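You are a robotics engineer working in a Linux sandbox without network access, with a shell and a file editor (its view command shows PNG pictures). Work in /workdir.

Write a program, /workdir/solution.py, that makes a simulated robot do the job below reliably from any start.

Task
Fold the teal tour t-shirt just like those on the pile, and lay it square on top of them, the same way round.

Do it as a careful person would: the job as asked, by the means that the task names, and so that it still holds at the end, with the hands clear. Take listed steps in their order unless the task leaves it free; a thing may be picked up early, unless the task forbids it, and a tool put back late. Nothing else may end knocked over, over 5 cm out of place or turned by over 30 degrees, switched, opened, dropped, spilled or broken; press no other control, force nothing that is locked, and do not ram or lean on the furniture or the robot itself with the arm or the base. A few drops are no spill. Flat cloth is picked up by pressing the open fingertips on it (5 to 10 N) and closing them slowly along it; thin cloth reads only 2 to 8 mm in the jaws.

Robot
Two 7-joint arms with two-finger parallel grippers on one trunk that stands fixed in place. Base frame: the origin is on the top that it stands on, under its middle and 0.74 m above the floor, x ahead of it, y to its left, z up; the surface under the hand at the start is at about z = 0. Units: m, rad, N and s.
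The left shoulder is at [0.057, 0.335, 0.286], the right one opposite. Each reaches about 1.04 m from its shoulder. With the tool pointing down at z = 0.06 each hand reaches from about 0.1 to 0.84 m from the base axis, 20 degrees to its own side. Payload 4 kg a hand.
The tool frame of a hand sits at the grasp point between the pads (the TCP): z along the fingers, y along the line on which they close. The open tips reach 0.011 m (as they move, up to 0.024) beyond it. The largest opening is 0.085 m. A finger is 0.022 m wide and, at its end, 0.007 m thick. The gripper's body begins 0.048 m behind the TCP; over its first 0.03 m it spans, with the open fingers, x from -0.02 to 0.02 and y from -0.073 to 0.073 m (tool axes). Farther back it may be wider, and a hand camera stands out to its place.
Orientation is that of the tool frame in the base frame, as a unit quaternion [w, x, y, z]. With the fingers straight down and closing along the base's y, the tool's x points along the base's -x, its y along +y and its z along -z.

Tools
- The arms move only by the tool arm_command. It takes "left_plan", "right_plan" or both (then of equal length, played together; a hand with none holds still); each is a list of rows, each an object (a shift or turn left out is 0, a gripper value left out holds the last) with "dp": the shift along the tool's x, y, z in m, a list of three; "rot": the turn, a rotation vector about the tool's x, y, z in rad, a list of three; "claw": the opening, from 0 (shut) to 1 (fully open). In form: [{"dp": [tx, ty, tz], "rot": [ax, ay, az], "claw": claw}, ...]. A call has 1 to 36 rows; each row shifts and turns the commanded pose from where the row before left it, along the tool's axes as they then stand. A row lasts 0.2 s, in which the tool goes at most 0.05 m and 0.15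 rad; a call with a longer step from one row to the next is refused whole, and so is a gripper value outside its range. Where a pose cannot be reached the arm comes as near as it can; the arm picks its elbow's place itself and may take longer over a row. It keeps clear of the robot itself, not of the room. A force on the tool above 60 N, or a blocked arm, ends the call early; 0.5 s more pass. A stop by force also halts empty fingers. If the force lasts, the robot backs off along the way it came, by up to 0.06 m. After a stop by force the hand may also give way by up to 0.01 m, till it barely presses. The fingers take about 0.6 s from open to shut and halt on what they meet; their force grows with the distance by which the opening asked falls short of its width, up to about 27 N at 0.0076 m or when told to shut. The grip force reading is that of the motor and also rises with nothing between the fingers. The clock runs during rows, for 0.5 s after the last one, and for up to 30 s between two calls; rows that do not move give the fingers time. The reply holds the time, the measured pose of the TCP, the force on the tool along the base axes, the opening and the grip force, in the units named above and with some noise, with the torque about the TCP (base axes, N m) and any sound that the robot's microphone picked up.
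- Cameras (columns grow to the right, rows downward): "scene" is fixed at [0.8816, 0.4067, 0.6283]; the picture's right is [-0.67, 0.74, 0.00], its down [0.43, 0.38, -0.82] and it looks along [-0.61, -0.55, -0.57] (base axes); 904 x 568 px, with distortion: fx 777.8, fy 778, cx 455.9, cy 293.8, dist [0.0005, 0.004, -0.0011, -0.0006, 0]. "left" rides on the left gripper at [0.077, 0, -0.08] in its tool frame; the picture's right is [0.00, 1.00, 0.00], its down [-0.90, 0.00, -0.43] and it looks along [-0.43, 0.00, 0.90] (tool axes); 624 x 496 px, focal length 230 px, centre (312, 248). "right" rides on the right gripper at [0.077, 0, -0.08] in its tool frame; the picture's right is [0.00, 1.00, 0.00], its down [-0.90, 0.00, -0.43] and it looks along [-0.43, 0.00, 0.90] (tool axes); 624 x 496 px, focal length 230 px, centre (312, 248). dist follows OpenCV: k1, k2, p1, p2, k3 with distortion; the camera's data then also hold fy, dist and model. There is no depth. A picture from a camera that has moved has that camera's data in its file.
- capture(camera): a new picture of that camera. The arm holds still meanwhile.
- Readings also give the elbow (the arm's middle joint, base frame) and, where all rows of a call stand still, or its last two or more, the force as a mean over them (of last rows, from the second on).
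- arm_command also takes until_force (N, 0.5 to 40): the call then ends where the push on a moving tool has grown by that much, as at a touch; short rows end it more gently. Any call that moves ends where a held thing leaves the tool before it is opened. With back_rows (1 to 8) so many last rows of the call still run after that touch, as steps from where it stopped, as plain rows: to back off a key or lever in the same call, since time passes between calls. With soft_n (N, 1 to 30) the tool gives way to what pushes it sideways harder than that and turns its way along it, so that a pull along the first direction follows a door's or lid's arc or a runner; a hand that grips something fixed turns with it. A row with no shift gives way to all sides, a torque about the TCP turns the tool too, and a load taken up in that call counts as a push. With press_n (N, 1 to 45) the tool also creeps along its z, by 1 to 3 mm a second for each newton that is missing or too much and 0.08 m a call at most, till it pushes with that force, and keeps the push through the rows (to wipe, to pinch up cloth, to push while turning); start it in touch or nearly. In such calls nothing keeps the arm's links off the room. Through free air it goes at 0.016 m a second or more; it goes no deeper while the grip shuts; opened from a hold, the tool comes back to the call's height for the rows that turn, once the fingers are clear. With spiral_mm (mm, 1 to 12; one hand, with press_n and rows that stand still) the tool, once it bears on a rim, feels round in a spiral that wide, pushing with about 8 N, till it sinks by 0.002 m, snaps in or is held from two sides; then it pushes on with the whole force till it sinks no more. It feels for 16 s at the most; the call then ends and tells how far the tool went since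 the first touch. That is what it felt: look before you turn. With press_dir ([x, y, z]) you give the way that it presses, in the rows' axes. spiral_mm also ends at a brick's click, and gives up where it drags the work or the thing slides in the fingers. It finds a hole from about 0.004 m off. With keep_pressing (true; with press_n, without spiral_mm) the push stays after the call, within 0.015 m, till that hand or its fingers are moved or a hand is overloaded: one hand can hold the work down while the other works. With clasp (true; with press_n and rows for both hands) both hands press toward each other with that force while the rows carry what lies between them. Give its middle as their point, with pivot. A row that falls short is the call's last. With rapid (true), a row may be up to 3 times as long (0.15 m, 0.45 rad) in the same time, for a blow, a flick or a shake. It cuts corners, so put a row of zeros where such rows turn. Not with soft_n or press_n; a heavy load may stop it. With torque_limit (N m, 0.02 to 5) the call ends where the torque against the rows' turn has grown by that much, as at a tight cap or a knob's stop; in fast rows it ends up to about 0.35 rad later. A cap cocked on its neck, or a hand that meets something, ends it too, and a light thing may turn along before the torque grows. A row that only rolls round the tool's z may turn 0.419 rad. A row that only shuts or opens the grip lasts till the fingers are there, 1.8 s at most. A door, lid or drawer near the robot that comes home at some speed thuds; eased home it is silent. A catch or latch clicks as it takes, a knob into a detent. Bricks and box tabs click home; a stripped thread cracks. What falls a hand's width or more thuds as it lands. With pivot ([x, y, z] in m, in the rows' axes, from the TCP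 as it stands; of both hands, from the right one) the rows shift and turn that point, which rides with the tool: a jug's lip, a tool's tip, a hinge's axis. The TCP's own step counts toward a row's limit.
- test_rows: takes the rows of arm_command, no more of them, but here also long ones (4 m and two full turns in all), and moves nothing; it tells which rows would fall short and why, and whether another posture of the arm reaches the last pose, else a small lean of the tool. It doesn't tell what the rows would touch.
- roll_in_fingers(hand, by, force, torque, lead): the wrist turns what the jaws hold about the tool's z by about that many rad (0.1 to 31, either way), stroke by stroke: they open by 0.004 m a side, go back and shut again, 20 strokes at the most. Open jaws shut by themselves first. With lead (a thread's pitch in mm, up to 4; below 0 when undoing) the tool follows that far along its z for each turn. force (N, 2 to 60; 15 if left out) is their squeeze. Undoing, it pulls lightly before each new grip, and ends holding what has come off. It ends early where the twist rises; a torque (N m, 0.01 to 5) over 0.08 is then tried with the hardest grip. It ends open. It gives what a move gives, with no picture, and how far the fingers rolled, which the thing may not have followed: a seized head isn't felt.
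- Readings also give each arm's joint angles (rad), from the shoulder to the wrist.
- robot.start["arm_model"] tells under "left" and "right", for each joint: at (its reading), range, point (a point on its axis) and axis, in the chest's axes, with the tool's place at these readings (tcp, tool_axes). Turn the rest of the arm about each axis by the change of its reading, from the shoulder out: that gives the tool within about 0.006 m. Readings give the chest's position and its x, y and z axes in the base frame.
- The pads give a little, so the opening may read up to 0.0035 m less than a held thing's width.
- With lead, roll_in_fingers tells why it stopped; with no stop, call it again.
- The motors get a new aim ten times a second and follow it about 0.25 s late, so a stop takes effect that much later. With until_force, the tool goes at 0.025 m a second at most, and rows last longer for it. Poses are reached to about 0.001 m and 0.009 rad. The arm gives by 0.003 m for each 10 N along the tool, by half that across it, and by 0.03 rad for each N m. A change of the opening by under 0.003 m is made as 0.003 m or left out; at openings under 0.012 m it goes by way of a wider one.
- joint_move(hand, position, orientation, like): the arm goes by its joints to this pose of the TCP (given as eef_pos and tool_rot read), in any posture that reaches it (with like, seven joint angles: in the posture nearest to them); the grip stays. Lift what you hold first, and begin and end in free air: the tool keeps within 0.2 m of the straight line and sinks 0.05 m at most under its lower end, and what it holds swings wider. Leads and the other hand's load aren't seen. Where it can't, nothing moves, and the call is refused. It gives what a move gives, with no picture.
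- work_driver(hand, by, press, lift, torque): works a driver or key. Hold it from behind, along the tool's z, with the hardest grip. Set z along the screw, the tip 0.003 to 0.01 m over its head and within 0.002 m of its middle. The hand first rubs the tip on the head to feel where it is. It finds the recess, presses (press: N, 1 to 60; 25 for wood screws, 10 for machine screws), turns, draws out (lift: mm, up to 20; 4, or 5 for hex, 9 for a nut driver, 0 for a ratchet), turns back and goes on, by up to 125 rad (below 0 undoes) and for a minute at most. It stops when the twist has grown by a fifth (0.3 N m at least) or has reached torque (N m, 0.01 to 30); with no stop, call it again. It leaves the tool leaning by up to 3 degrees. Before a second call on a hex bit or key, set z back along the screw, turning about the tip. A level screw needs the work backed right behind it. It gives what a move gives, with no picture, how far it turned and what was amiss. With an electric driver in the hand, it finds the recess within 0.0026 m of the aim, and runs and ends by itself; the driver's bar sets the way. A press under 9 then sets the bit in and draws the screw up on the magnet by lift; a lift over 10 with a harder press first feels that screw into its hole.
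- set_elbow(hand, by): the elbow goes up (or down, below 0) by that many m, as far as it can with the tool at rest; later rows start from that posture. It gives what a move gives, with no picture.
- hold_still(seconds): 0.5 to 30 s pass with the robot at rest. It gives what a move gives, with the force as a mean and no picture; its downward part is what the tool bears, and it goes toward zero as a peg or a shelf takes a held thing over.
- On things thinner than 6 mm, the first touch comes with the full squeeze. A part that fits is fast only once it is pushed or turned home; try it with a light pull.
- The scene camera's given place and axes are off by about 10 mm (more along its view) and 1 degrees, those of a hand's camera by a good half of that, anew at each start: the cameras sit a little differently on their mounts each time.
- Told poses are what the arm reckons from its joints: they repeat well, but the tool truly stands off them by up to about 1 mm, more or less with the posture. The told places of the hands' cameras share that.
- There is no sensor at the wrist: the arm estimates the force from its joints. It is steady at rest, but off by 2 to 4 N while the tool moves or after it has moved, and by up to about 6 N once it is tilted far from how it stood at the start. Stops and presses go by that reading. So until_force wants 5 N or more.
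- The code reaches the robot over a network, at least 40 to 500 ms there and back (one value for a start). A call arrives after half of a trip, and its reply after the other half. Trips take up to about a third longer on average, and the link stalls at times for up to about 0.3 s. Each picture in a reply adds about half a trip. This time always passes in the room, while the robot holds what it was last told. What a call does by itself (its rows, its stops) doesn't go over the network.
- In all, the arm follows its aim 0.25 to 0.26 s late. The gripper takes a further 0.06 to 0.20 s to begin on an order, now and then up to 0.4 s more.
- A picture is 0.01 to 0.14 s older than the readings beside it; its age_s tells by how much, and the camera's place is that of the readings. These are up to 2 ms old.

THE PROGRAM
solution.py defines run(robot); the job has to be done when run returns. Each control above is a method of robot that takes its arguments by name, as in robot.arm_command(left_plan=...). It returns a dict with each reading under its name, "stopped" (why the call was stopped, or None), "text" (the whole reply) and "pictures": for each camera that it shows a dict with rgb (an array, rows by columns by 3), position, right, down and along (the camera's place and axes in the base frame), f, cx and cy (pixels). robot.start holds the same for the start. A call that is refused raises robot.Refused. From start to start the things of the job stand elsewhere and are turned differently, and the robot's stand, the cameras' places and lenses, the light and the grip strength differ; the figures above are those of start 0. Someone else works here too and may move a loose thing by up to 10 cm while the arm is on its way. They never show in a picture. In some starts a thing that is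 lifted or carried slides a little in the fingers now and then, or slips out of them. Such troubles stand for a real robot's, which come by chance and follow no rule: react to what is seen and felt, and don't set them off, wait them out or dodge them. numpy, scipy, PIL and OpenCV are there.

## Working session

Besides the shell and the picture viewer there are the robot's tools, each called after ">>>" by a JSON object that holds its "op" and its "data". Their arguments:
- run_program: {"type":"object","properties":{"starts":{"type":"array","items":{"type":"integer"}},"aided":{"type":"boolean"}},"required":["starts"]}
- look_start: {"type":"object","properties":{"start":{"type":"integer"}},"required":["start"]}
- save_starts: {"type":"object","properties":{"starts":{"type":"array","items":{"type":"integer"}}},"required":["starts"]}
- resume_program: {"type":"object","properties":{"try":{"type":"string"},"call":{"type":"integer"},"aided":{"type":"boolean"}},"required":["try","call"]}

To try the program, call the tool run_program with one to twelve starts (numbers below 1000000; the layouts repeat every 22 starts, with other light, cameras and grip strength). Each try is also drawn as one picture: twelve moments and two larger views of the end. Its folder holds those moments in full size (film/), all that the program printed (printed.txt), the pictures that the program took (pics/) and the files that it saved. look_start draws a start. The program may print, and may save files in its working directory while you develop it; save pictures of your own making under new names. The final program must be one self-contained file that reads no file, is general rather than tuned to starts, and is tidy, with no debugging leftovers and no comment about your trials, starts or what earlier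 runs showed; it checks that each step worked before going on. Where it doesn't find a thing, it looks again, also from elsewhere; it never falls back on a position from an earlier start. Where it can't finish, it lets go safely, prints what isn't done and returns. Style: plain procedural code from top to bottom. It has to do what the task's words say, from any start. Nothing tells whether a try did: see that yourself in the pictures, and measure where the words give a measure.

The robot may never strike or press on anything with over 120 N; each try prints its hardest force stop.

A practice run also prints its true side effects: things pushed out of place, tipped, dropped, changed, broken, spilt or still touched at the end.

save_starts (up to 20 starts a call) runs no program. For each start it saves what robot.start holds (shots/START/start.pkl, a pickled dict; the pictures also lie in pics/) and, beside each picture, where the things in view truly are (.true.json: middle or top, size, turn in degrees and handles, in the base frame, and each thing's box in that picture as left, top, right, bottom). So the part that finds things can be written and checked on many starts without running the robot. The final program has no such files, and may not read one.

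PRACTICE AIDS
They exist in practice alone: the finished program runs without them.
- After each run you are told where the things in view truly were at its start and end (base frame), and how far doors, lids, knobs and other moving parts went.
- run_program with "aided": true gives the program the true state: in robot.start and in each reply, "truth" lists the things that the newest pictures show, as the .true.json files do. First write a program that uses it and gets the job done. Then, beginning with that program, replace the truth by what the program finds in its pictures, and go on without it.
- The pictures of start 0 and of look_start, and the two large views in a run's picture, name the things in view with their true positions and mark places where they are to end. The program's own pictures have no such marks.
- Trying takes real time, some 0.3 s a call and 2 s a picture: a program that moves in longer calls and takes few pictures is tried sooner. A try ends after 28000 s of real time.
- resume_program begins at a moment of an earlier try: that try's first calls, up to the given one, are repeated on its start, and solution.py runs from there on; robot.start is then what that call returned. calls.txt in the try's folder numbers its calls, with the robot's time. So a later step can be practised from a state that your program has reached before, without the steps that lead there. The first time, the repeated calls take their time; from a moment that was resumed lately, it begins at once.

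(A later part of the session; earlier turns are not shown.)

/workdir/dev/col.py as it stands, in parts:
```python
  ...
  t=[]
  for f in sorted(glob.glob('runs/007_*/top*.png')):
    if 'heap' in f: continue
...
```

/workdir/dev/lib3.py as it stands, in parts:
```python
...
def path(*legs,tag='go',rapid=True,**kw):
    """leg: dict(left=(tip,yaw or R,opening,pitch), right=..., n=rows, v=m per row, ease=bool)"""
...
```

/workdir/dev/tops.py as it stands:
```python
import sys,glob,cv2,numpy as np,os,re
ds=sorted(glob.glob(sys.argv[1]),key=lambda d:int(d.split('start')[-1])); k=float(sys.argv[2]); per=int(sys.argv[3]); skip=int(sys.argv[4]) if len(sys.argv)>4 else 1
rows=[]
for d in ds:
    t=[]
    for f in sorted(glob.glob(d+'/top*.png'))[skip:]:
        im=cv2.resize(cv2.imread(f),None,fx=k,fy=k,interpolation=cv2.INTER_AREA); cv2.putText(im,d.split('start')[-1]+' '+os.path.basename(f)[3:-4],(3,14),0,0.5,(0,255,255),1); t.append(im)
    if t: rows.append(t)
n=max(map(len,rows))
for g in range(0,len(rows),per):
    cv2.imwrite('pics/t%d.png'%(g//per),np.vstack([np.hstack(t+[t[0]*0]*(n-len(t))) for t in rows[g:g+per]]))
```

```bash
cd /workdir; python3 dev/tops.py 'runs/014_*' 0.6 6 1; for d in $(ls -d runs/014_* | sort -t t -k3 -n); do echo $d $(grep variant $d/log.txt) $(grep wall $d/log.txt | tail -1 | cut -c1-30); grep -E "FRAME|HELD|REFUSED|ERR|FAILED|DROPPED|Error" $d/log.txt | sed 's/np.float64//g' | cut -c1-260; done
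```

```text
runs/014_start21 variant 0 stretch/5 wall 2035 t 237.8 st
  HELD (1, 3) 0.047 0.225
  FRAME diag rms 0.0082 [0.583, -0.43, 1.503, 0.472, 1.171, 0.818] print None u -0.099 0.296 v 0.016 0.788 truth [[0.273, 0.481], [-0.011, 0.781], [0.233, 0.392], [0.123, 0.024], [0.021, 0.094]] 0.036
DROPPED stopped in row 11 (right hand): the held thing left the tool; the commanded pose is now the measured one
DROPPED stopped in row 5 (left hand): the held thing left the tool; the commanded pose is now the measured one
runs/014_start43 variant 1 jump wall 1948 t 259.8 | l [0
  HELD (1, 3) 0.026 0.045
  FRAME diag rms 0.0024 [0.444, -0.343, 0.849, 0.465, 0.511, 0.903] print ([0.452, -0.335], (0.907)) u -0.242 0.360 v -0.005 0.657 truth [[0.319, 0.213], [0.269, 0.659], [0.348, 0.157], [-0.17, 0.053], [0.002, 0.013]] 0.03
REFUSED left [ 0.359627   -0.17326524  0.14832911] -1.187327424263031 it found no way there; nothing moved
  FRAME half rms 0.0047 [0.323, -0.16, 0.561, 0.148, 0.437, 0.849] print ([0.315, -0.101], (0.63)) u -0.253 0.317 v -0.022 0.303 truth [[-0.208, 0.003], [0.202, 0.067], [0.243, 0.185], [-0.169, 0.066], [0.001, 0.019]] 0.038
  FRAME jap rms 0.0066 [0.377, -0.196, 1.012, 0.511, 1.511, 0.994] print ([0.371, -0.123], (0.941)) u -0.127 0.147 v -0.045 0.296 truth [[-0.011, -0.042], [0.055, 0.014], [-0.036, 0.112], [0.051, 0.118], [-0.005, 0.0]] 0.043
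  FRAME bycollar rms 0.0049 [0.334, -0.044, 0.44, 0.546, 0.495, 0.988] print ([0.305, -0.07], (0.446)) u -0.269 0.196 v 0.039 0.330 truth [[-0.113, 0.113], [0.151, 0.121], [0.144, 0.268], [-0.255, 0.244], [0.015, 0.085]] 0.055
runs/014_start65 variant 2 jump wall 2150 t 273.3 | l [0
  HELD (1, 3) 0.01 0.009
  FRAME diag rms 0.0019 [0.352, -0.253, 0.614, 0.425, 0.478, 0.914] print ([0.355, -0.253], (0.635)) u -0.350 0.365 v 0.000 0.618 truth [[0.191, 0.178], [0.252, 0.593], [0.35, 0.137], [-0.339, 0.138], [-0.0, 0.016]] 0.029
  FRAME half rms 0.0062 [0.35, -0.135, 0.519, 0.289, 0.735, 0.703] print ([0.329, -0.103], (0.577)) u -0.239 0.251 v 0.013 0.319 truth [[-0.147, 0.089], [0.13, 0.12], [0.153, 0.249], [-0.146, 0.21], [0.011, 0.048]] 0.048
  FRAME jap rms 0.0056 [0.349, -0.157, 0.719, 0.54, 1.452, 0.995] print ([0.359, -0.116], (0.887)) u -0.126 0.148 v -0.038 0.313 truth [[0.053, 0.012], [0.064, 0.088], [0.151, 0.229], [-0.092, 0.097], [-0.002, 0.028]] 0.046
  PINCH FAILED
  FRAME byfold rms 0.0098 [0.291, -0.054, 0.459, 0.8, 0.333, 0.396] print None u -0.151 0.190 v 0.014 0.353 truth [[-0.003, 0.035], [0.032, 0.119], [0.163, 0.13], [-0.115, 0.18], [-0.01, 0.057]] 0.08
runs/014_start87 variant 3 jump wall 2340 t 316.9 | l [0
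  HELD (1, 3) 0.024 0.098
  FRAME diag rms 0.0037 [0.454, -0.303, 0.825, 0.444, 0.32, 0.881] print ([0.465, -0.298], (0.884)) u -0.240 0.353 v -0.012 0.624 truth [[0.303, 0.203], [0.255, 0.595], [0.34, 0.148], [-0.17, 0.006], [0.002, 0.005]] 0.026
  FRAME side rms 0.0023 [0.378, -0.369, 1.54, 0.44, 0.415, 0.94] print ([0.374, -0.359], (1.523)) u -0.343 0.241 v -0.001 0.665 truth [[-0.207, 0.656], [0.212, 0.643], [0.093, 0.162], [-0.335, 0.155], [-0.002, 0.009]] 0.027
  FRAME jap rms 0.0052 [0.338, -0.33, 1.038, 0.952, 1.358, 1.006] print ([0.334, -0.319], (1.159)) u -0.129 0.172 v -0.013 0.670 truth [[0.061, 0.618], [0.053, 0.637], [-0.058, 0.117], [0.021, 0.137], [-0.021, 0.004]] 0.048
  FRAME mid rms 0.0075 [0.294, -0.174, 0.818, 0.799, 0.598, 0.577] print ([0.301, -0.086], (0.476)) u -0.183 0.152 v -0.048 0.385 truth [[-0.154, 0.066], [0.076, 0.122], [0.065, 0.045], [-0.063, 0.065], [-0.013, -0.052]] 0.052
     ERR 0.009 time: 297.9
  FRAME bycollar rms 0.0139 [0.3, 0.108, -0.36, 1.007, 0.604, 0.035] print ([0.23, -0.091], (0.342)) u -0.188 0.163 v 0.120 0.422 truth [[-0.108, 0.201], [0.047, 0.219], [0.091, 0.203], [-0.092, 0.247], [0.006, 0.259]] 0.067
runs/014_start109 variant 4 jump wall 2056 t 259.3 | l [0
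DROPPED stopped in row 6 (left hand): the held thing left the tool; the commanded pose is now the measured one
  HELD (1, 3) 0.021 0.015
  FRAME diag rms 0.0022 [0.38, -0.336, 0.651, 0.408, 0.528, 0.958] print None u -0.305 0.374 v 0.005 0.639 truth [[0.233, 0.19], [0.289, 0.633], [0.361, 0.139], [-0.288, 0.121], [-0.0, 0.018]] 0.03
  FRAME half rms 0.0034 [0.334, -0.143, 0.653, 0.072, 0.724, 1.033] print ([0.311, -0.102], (0.676)) u -0.282 0.254 v -0.003 0.300 truth [[-0.191, 0.064], [0.172, 0.093], [0.177, 0.19], [-0.254, 0.198], [-0.005, 0.041]] 0.048
     ERR 0.010 time: 238.9
  FRAME half rms 0.0209 [0.63, -0.046, 0.28, -0.083, -0.447, 0.941] print None u -0.172 0.313 v -0.322 0.038 truth [[0.199, -0.162], [0.304, -0.252], [0.143, -0.137], [-0.114, -0.105], [0.007, -0.059]] 0.076
IndexError: index -1 is out of bounds for axis 0 with size 0
runs/014_start131 variant 5 jump wall 2667 t 347.7 | l [0
DROPPED stopped in row 6 (right hand): the held thing left the tool; the commanded pose is now the measured one
     ERR 0.008 time: 175.7
  HELD (2, 0) 0.021 0.027
  FRAME diag rms 0.0022 [0.413, 0.202, -0.825, 0.522, 0.46, 0.946] print None u -0.364 0.284 v 0.003 0.647 truth [[-0.219, 0.641], [-0.25, 0.257], [0.228, 0.09], [-0.345, 0.144], [0.004, 0.017]] 0.042
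  FRAME half rms 0.0054 [0.309, 0.118, -0.573, 0.466, 0.286, 0.929] print ([0.288, 0.12], (-0.646)) u -0.326 0.292 v 0.017 0.329 truth [[-0.209, 0.068], [0.221, 0.078], [0.258, 0.077], [-0.314, 0.189], [0.002, 0.081]] 0.056
  FRAME jap rms 0.0069 [0.589, 0.068, 3.565, 0.316, 1.169, 0.954] print ([0.548, 0.158], (-1.715)) u -0.245 0.123 v 0.016 0.366 truth [[-0.215, 0.127], [-0.148, 0.179], [-0.07, 0.256], [0.009, 0.156], [-0.057, 0.085]] 0.076
  PINCH FAILED
  FRAME bycollar rms 0.0079 [0.329, -0.099, 1.343, 0.842, 0.866, 0.845] print None u -0.155 0.131 v -0.005 0.304 truth [[-0.015, 0.233], [0.037, 0.263], [-0.006, 0.131], [0.026, 0.19], [0.005, 0.048]] 0.087
runs/014_start153 variant 6 jump wall 2241 t 293.4 | l [0
  HELD (1, 3) 0.021 0.011
  FRAME diag rms 0.0023 [0.338, -0.262, 0.671, 0.447, 0.533, 0.906] print ([0.351, -0.258], (0.714)) u -0.344 0.357 v -0.005 0.638 truth [[0.179, 0.195], [0.278, 0.623], [0.346, 0.14], [-0.334, 0.162], [0.001, 0.008]] 0.028
  FRAME half rms 0.0058 [0.284, -0.094, 0.517, 0.286, 0.272, 0.975] print ([0.322, -0.105], (0.608)) u -0.270 0.306 v -0.018 0.302 truth [[-0.173, 0.054], [0.179, 0.054], [0.302, 0.203], [-0.215, 0.18], [-0.001, 0.038]] 0.045
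  FRAME jap rms 0.0092 [0.375, -0.181, 1.018, 0.524, 1.297, 0.58] print None u -0.074 0.168 v 0.012 0.341 truth [[0.076, 0.056], [0.101, 0.072], [0.031, 0.23], [-0.049, 0.135], [0.022, 0.07]] 0.05
  PINCH FAILED
  FRAME byfold rms 0.0066 [0.29, 0.012, 0.115, 0.833, 0.357, 0.863] print None u -0.162 0.197 v 0.014 0.329 truth [[-0.1, 0.014], [0.049, 0.082], [0.116, 0.109], [-0.057, 0.186], [0.014, 0.086]] 0.076
  FRAME bycollar rms 0.0266 [0.381, 0.126, -3.844, 0.26, 0.221, -0.165] print None u -0.153 0.215 v -0.336 0.021 truth [[0.099, -0.253], [0.069, -0.044], [-0.048, -0.073], [-0.014, -0.127], [0.013, -0.052]] 0.059
runs/014_start175 variant 7 jump wall 2613 t 362.2 | l [0
  HELD (1, 3) 0.024 0.287
  FRAME diag rms 0.0064 [0.699, -0.217, 3.166, 0.258, 0.116, 1.013] print None u -0.538 0.195 v 0.004 0.297 truth [[-0.516, 0.035], [-0.536, 0.025], [-0.091, 0.289], [-0.021, 0.229], [0.17, 0.024]] 0.037
  HELD (0, 2) 0.024 0.022
  FRAME diag rms 0.0025 [0.589, -0.293, 2.462, 0.451, 0.506, 0.929] print ([0.577, -0.299], (2.413)) u -0.363 0.359 v -0.001 0.640 truth [[-0.266, 0.638], [-0.187, 0.259], [0.351, 0.124], [-0.351, 0.147], [-0.005, 0.009]] 0.026
     ERR 0.078 time: 215.2
     ERR 0.329 time: 217.3
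  FRAME side rms 0.0019 [0.586, -0.378, 1.692, 0.445, 0.458, 0.951] print ([0.589, -0.374], (1.735)) u -0.264 0.298 v -0.002 0.673 truth [[-0.263, 0.654], [0.178, 0.675], [0.244, 0.148], [-0.068, 0.158], [-0.0, 0.011]] 0.033
  FRAME jap rms 0.0088 [0.568, -0.327, 1.823, 0.654, 2.885, 0.99] print ([0.554, -0.33], (1.731)) u -0.099 0.225 v -0.003 0.682 truth [[0.094, 0.669], [0.154, 0.65], [-0.069, 0.119], [0.069, 0.137], [-0.013, 0.015]] 0.036
  PINCH FAILED
  FRAME e1 rms 0.0050 [0.344, -0.181, 1.274, 1.589, 0.248, 1.027] print None u -0.211 0.095 v 0.008 0.258 truth [[-0.082, 0.245], [-0.102, 0.061], [0.065, 0.095], [-0.141, 0.19], [-0.037, 0.081]] 0.086
  PINCH FAILED
     ERR 0.009 time: 344.1
  FRAME byfold rms 0.0131 [0.68, -0.12, 2.706, 0.6, 0.673, 0.066] print None u -0.083 0.194 v 0.014 0.266 truth [[-0.051, 0.167], [0.133, 0.184], [0.137, 0.218], [-0.064, 0.024], [0.04, 0.127]] 0.09
runs/014_start197 variant 8 jump wall 2402 t 344.6 | l [0
  HELD (1, 3) 0.015 0.257
  FRAME diag rms 0.0125 [0.706, -0.367, 3.014, 2.992, 0.381, 0.987] print None u -0.678 0.100 v 0.007 0.502 truth [[-0.402, 0.504], [-0.681, 0.132], [-0.191, 0.316], [0.101, 0.281], [0.03, 0.021]] 0.026
  HELD (0, 2) 0.028 0.023
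  FRAME diag rms 0.0020 [0.583, -0.288, 2.468, 0.448, 0.487, 0.947] print ([0.575, -0.29], (2.443)) u -0.365 0.357 v -0.000 0.653 truth [[-0.249, 0.651], [-0.183, 0.218], [0.351, 0.123], [-0.35, 0.148], [-0.003, 0.014]] 0.027
  FRAME half rms 0.0052 [0.618, -0.107, 2.593, 0.383, 0.483, 0.922] print ([0.602, -0.083], (2.469)) u -0.206 0.264 v -0.024 0.323 truth [[-0.197, 0.112], [0.144, 0.027], [0.233, 0.258], [-0.138, 0.279], [0.02, 0.045]] 0.053
  FRAME jap rms 0.0067 [0.543, -0.151, 2.013, 1.016, 1.245, 1.108] print None u -0.119 0.152 v 0.003 0.427 truth [[-0.076, 0.276], [0.041, 0.329], [-0.048, 0.188], [-0.104, 0.107], [0.002, 0.019]] 0.095
  PINCH FAILED
  FRAME bycollar rms 0.0083 [0.261, 0.024, 0.298, 0.806, 0.534, 0.819] print None u -0.259 0.166 v 0.006 0.249 truth [[0.033, 0.25], [0.078, 0.106], [-0.109, 0.129], [-0.166, 0.167], [-0.028, 0.027]] 0.095
runs/014_start219 variant 9 jump wall 2507 t 333.9 | l [0
  HELD (1, 3) 0.018 0.286
  FRAME diag rms 0.0114 [0.581, -0.369, 1.051, 0.588, 0.287, 0.228] print None u -0.120 0.348 v 0.003 0.659 truth [[0.268, 0.609], [0.239, 0.654], [0.283, 0.148], [0.175, 0.078], [-0.053, 0.011]] 0.035
  HELD (0, 2) 0.027 0.017
  FRAME diag rms 0.0019 [0.591, -0.287, 2.476, 0.448, 0.485, 0.904] print ([0.58, -0.292], (2.428)) u -0.364 0.359 v -0.002 0.647 truth [[-0.265, 0.649], [-0.193, 0.225], [0.35, 0.124], [-0.351, 0.151], [-0.001, 0.013]] 0.023
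  FRAME half rms 0.0042 [0.612, -0.11, 2.623, 0.574, 0.073, 1.003] print ([0.635, -0.111], (2.539)) u -0.319 0.334 v 0.019 0.323 truth [[-0.26, 0.071], [0.189, 0.078], [0.315, 0.168], [-0.292, 0.168], [0.01, 0.051]] 0.041
  FRAME jap rms 0.0055 [0.537, -0.146, 2.135, 0.841, 0.435, 0.914] print ([0.563, -0.128], (2.181)) u -0.120 0.157 v -0.002 0.329 truth [[0.112, 0.064], [0.097, 0.029], [-0.027, 0.123], [0.064, 0.125], [0.026, 0.017]] 0.051
  FRAME bycollar rms 0.0056 [0.585, -0.07, 2.683, 0.196, 0.638, 0.874] print ([0.623, -0.086], (2.662)) u -0.140 0.244 v 0.039 0.368 truth [[0.073, 0.127], [0.146, 0.138], [0.164, 0.224], [-0.043, 0.236], [0.02, 0.084]] 0.067
runs/014_start241 variant 10 jump wall 2442 t 348.8 | l [0
  HELD (1, 3) 0.015 0.162
  FRAME diag rms 0.0057 [0.469, -0.385, 0.24, -0.285, 1.168, 0.74] print None u -0.129 0.618 v -0.050 0.378 truth [[0.447, -0.018], [0.62, 0.36], [0.36, -0.049], [-0.07, 0.027], [0.001, 0.044]] 0.029
  HELD (0, 2) 0.025 0.025
  FRAME diag rms 0.0020 [0.577, -0.271, 2.401, 0.425, 0.446, 0.867] print ([0.564, -0.271], (2.375)) u -0.356 0.353 v -0.004 0.668 truth [[-0.261, 0.66], [-0.179, 0.237], [0.346, 0.143], [-0.34, 0.139], [-0.005, 0.014]] 0.03
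  FRAME half rms 0.0040 [0.601, -0.103, 2.519, 0.447, 0.19, 0.981] print ([0.613, -0.099], (2.516)) u -0.287 0.307 v 0.017 0.312 truth [[-0.246, 0.093], [0.158, 0.055], [0.298, 0.192], [-0.286, 0.206], [0.011, 0.03]] 0.039
  FRAME half rms 0.0053 [0.225, -0.13, 0.039, 0.539, 0.72, 0.924] print None u -0.151 0.383 v -0.000 0.478 truth [[0.283, 0.407], [0.194, 0.327], [-0.117, 0.035], [0.199, 0.238], [-0.004, 0.053]] 0.063
  FRAME jap rms 0.0054 [0.34, -0.159, 0.891, 0.987, 1.069, 1.03] print None u -0.139 0.153 v 0.010 0.376 truth [[-0.025, 0.301], [0.122, 0.358], [-0.048, 0.175], [-0.048, 0.058], [0.014, 0.02]] 0.076
  PINCH FAILED
  FRAME byfold rms 0.0057 [0.338, -0.16, 0.984, 1.099, 1.138, 1.078] print None u -0.127 0.197 v 0.010 0.430 truth [[0.153, 0.258], [-0.024, 0.42], [-0.037, 0.18], [-0.054, 0.058], [0.011, 0.019]] 0.103
runs/014_start263 variant 11 jump wall 2854 t 408.6 | l [0
  HELD (1, 3) 0.009 0.012
  FRAME diag rms 0.0019 [0.391, -0.231, 0.709, 0.475, 0.502, 0.914] print None u -0.323 0.364 v 0.003 0.623 truth [[0.205, 0.174], [0.269, 0.589], [0.345, 0.147], [-0.323, 0.16], [0.0, 0.018]] 0.026
DROPPED stopped in row 3 (left hand): the held thing left the tool; the commanded pose is now the measured one
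  HELD (1, 3) 0.019 0.108
  FRAME diag rms 0.0059 [0.483, -0.39, 0.805, 0.335, 0.439, 1.042] print None u -0.194 0.374 v -0.020 0.616 truth [[0.373, 0.193], [0.307, 0.606], [0.358, 0.131], [-0.115, -0.009], [0.006, 0.02]] 0.032
  HELD (0, 2) 0.03 0.022
  FRAME diag rms 0.0016 [0.582, -0.284, 2.458, 0.473, 0.464, 0.949] print ([0.585, -0.267], (2.535)) u -0.368 0.366 v -0.005 0.643 truth [[-0.297, 0.637], [-0.195, 0.206], [0.354, 0.161], [-0.354, 0.124], [0.007, 0.013]] 0.032
     ERR 0.101 time: 334.3
     ERR 0.344 time: 336.4
  FRAME side rms 0.0015 [0.585, -0.376, 1.689, 0.463, 0.436, 0.967] print ([0.587, -0.371], (1.723)) u -0.269 0.316 v -0.004 0.676 truth [[-0.263, 0.644], [0.175, 0.679], [0.287, 0.139], [-0.064, 0.143], [-0.0, 0.016]] 0.03
  PINCH FAILED
  FRAME half rms 0.0055 [0.268, -0.246, 0.959, 1.562, 0.228, 1.04] print None u -0.217 0.089 v 0.009 0.296 truth [[-0.086, 0.3], [-0.093, 0.089], [0.001, 0.055], [-0.216, 0.105], [0.003, 0.073]] 0.07
IndexError: index -1 is out of bounds for axis 0 with size 0
```

```bash
cd /workdir; cat > dev/tops.py <<'E'
import sys,glob,cv2,numpy as np,os,re
# usage: tops.py 'runs/014_*' regex scale cols rows [crop y0,y1,x0,x1]
ds=sorted(glob.glob(sys.argv[1]),key=lambda d:int(d.split('start')[-1])); rx=sys.argv[2]; k=float(sys.argv[3]); cols=int(sys.argv[4]); rows=int(sys.argv[5]); c=list(map(int,sys.argv[6].split(','))) if len(sys.argv)>6 else [0,9999,0,9999]
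t=[]
for d in ds:
    for f in sorted(glob.glob(d+'/top*.png')):
        if not re.search(rx,os.path.basename(f)): continue
        im=cv2.resize(cv2.imread(f)[c[0]:c[1],c[2]:c[3]],None,fx=k,fy=k,interpolation=cv2.INTER_AREA if k<1 else cv2.INTER_CUBIC); cv2.putText(im,d.split('start')[-1]+' '+os.path.basename(f)[3:-4],(3,14),0,0.5,(0,255,255),1); t.append(im)
for g in range(0,len(t),cols*rows):
    q=t[g:g+cols*rows]; q+=[q[0]*0]*(-len(q)%cols)
    cv2.imwrite('pics/t%d.png'%(g//(cols*rows)),np.vstack([np.hstack(q[i:i+cols]) for i in range(0,len(q),cols)]))
print(len(t))
E
python3 dev/tops.py 'runs/014_*' 'half|jap|by|mid|e1|side' 1.0 5 4 0,290,30,350
```

```text
35
```

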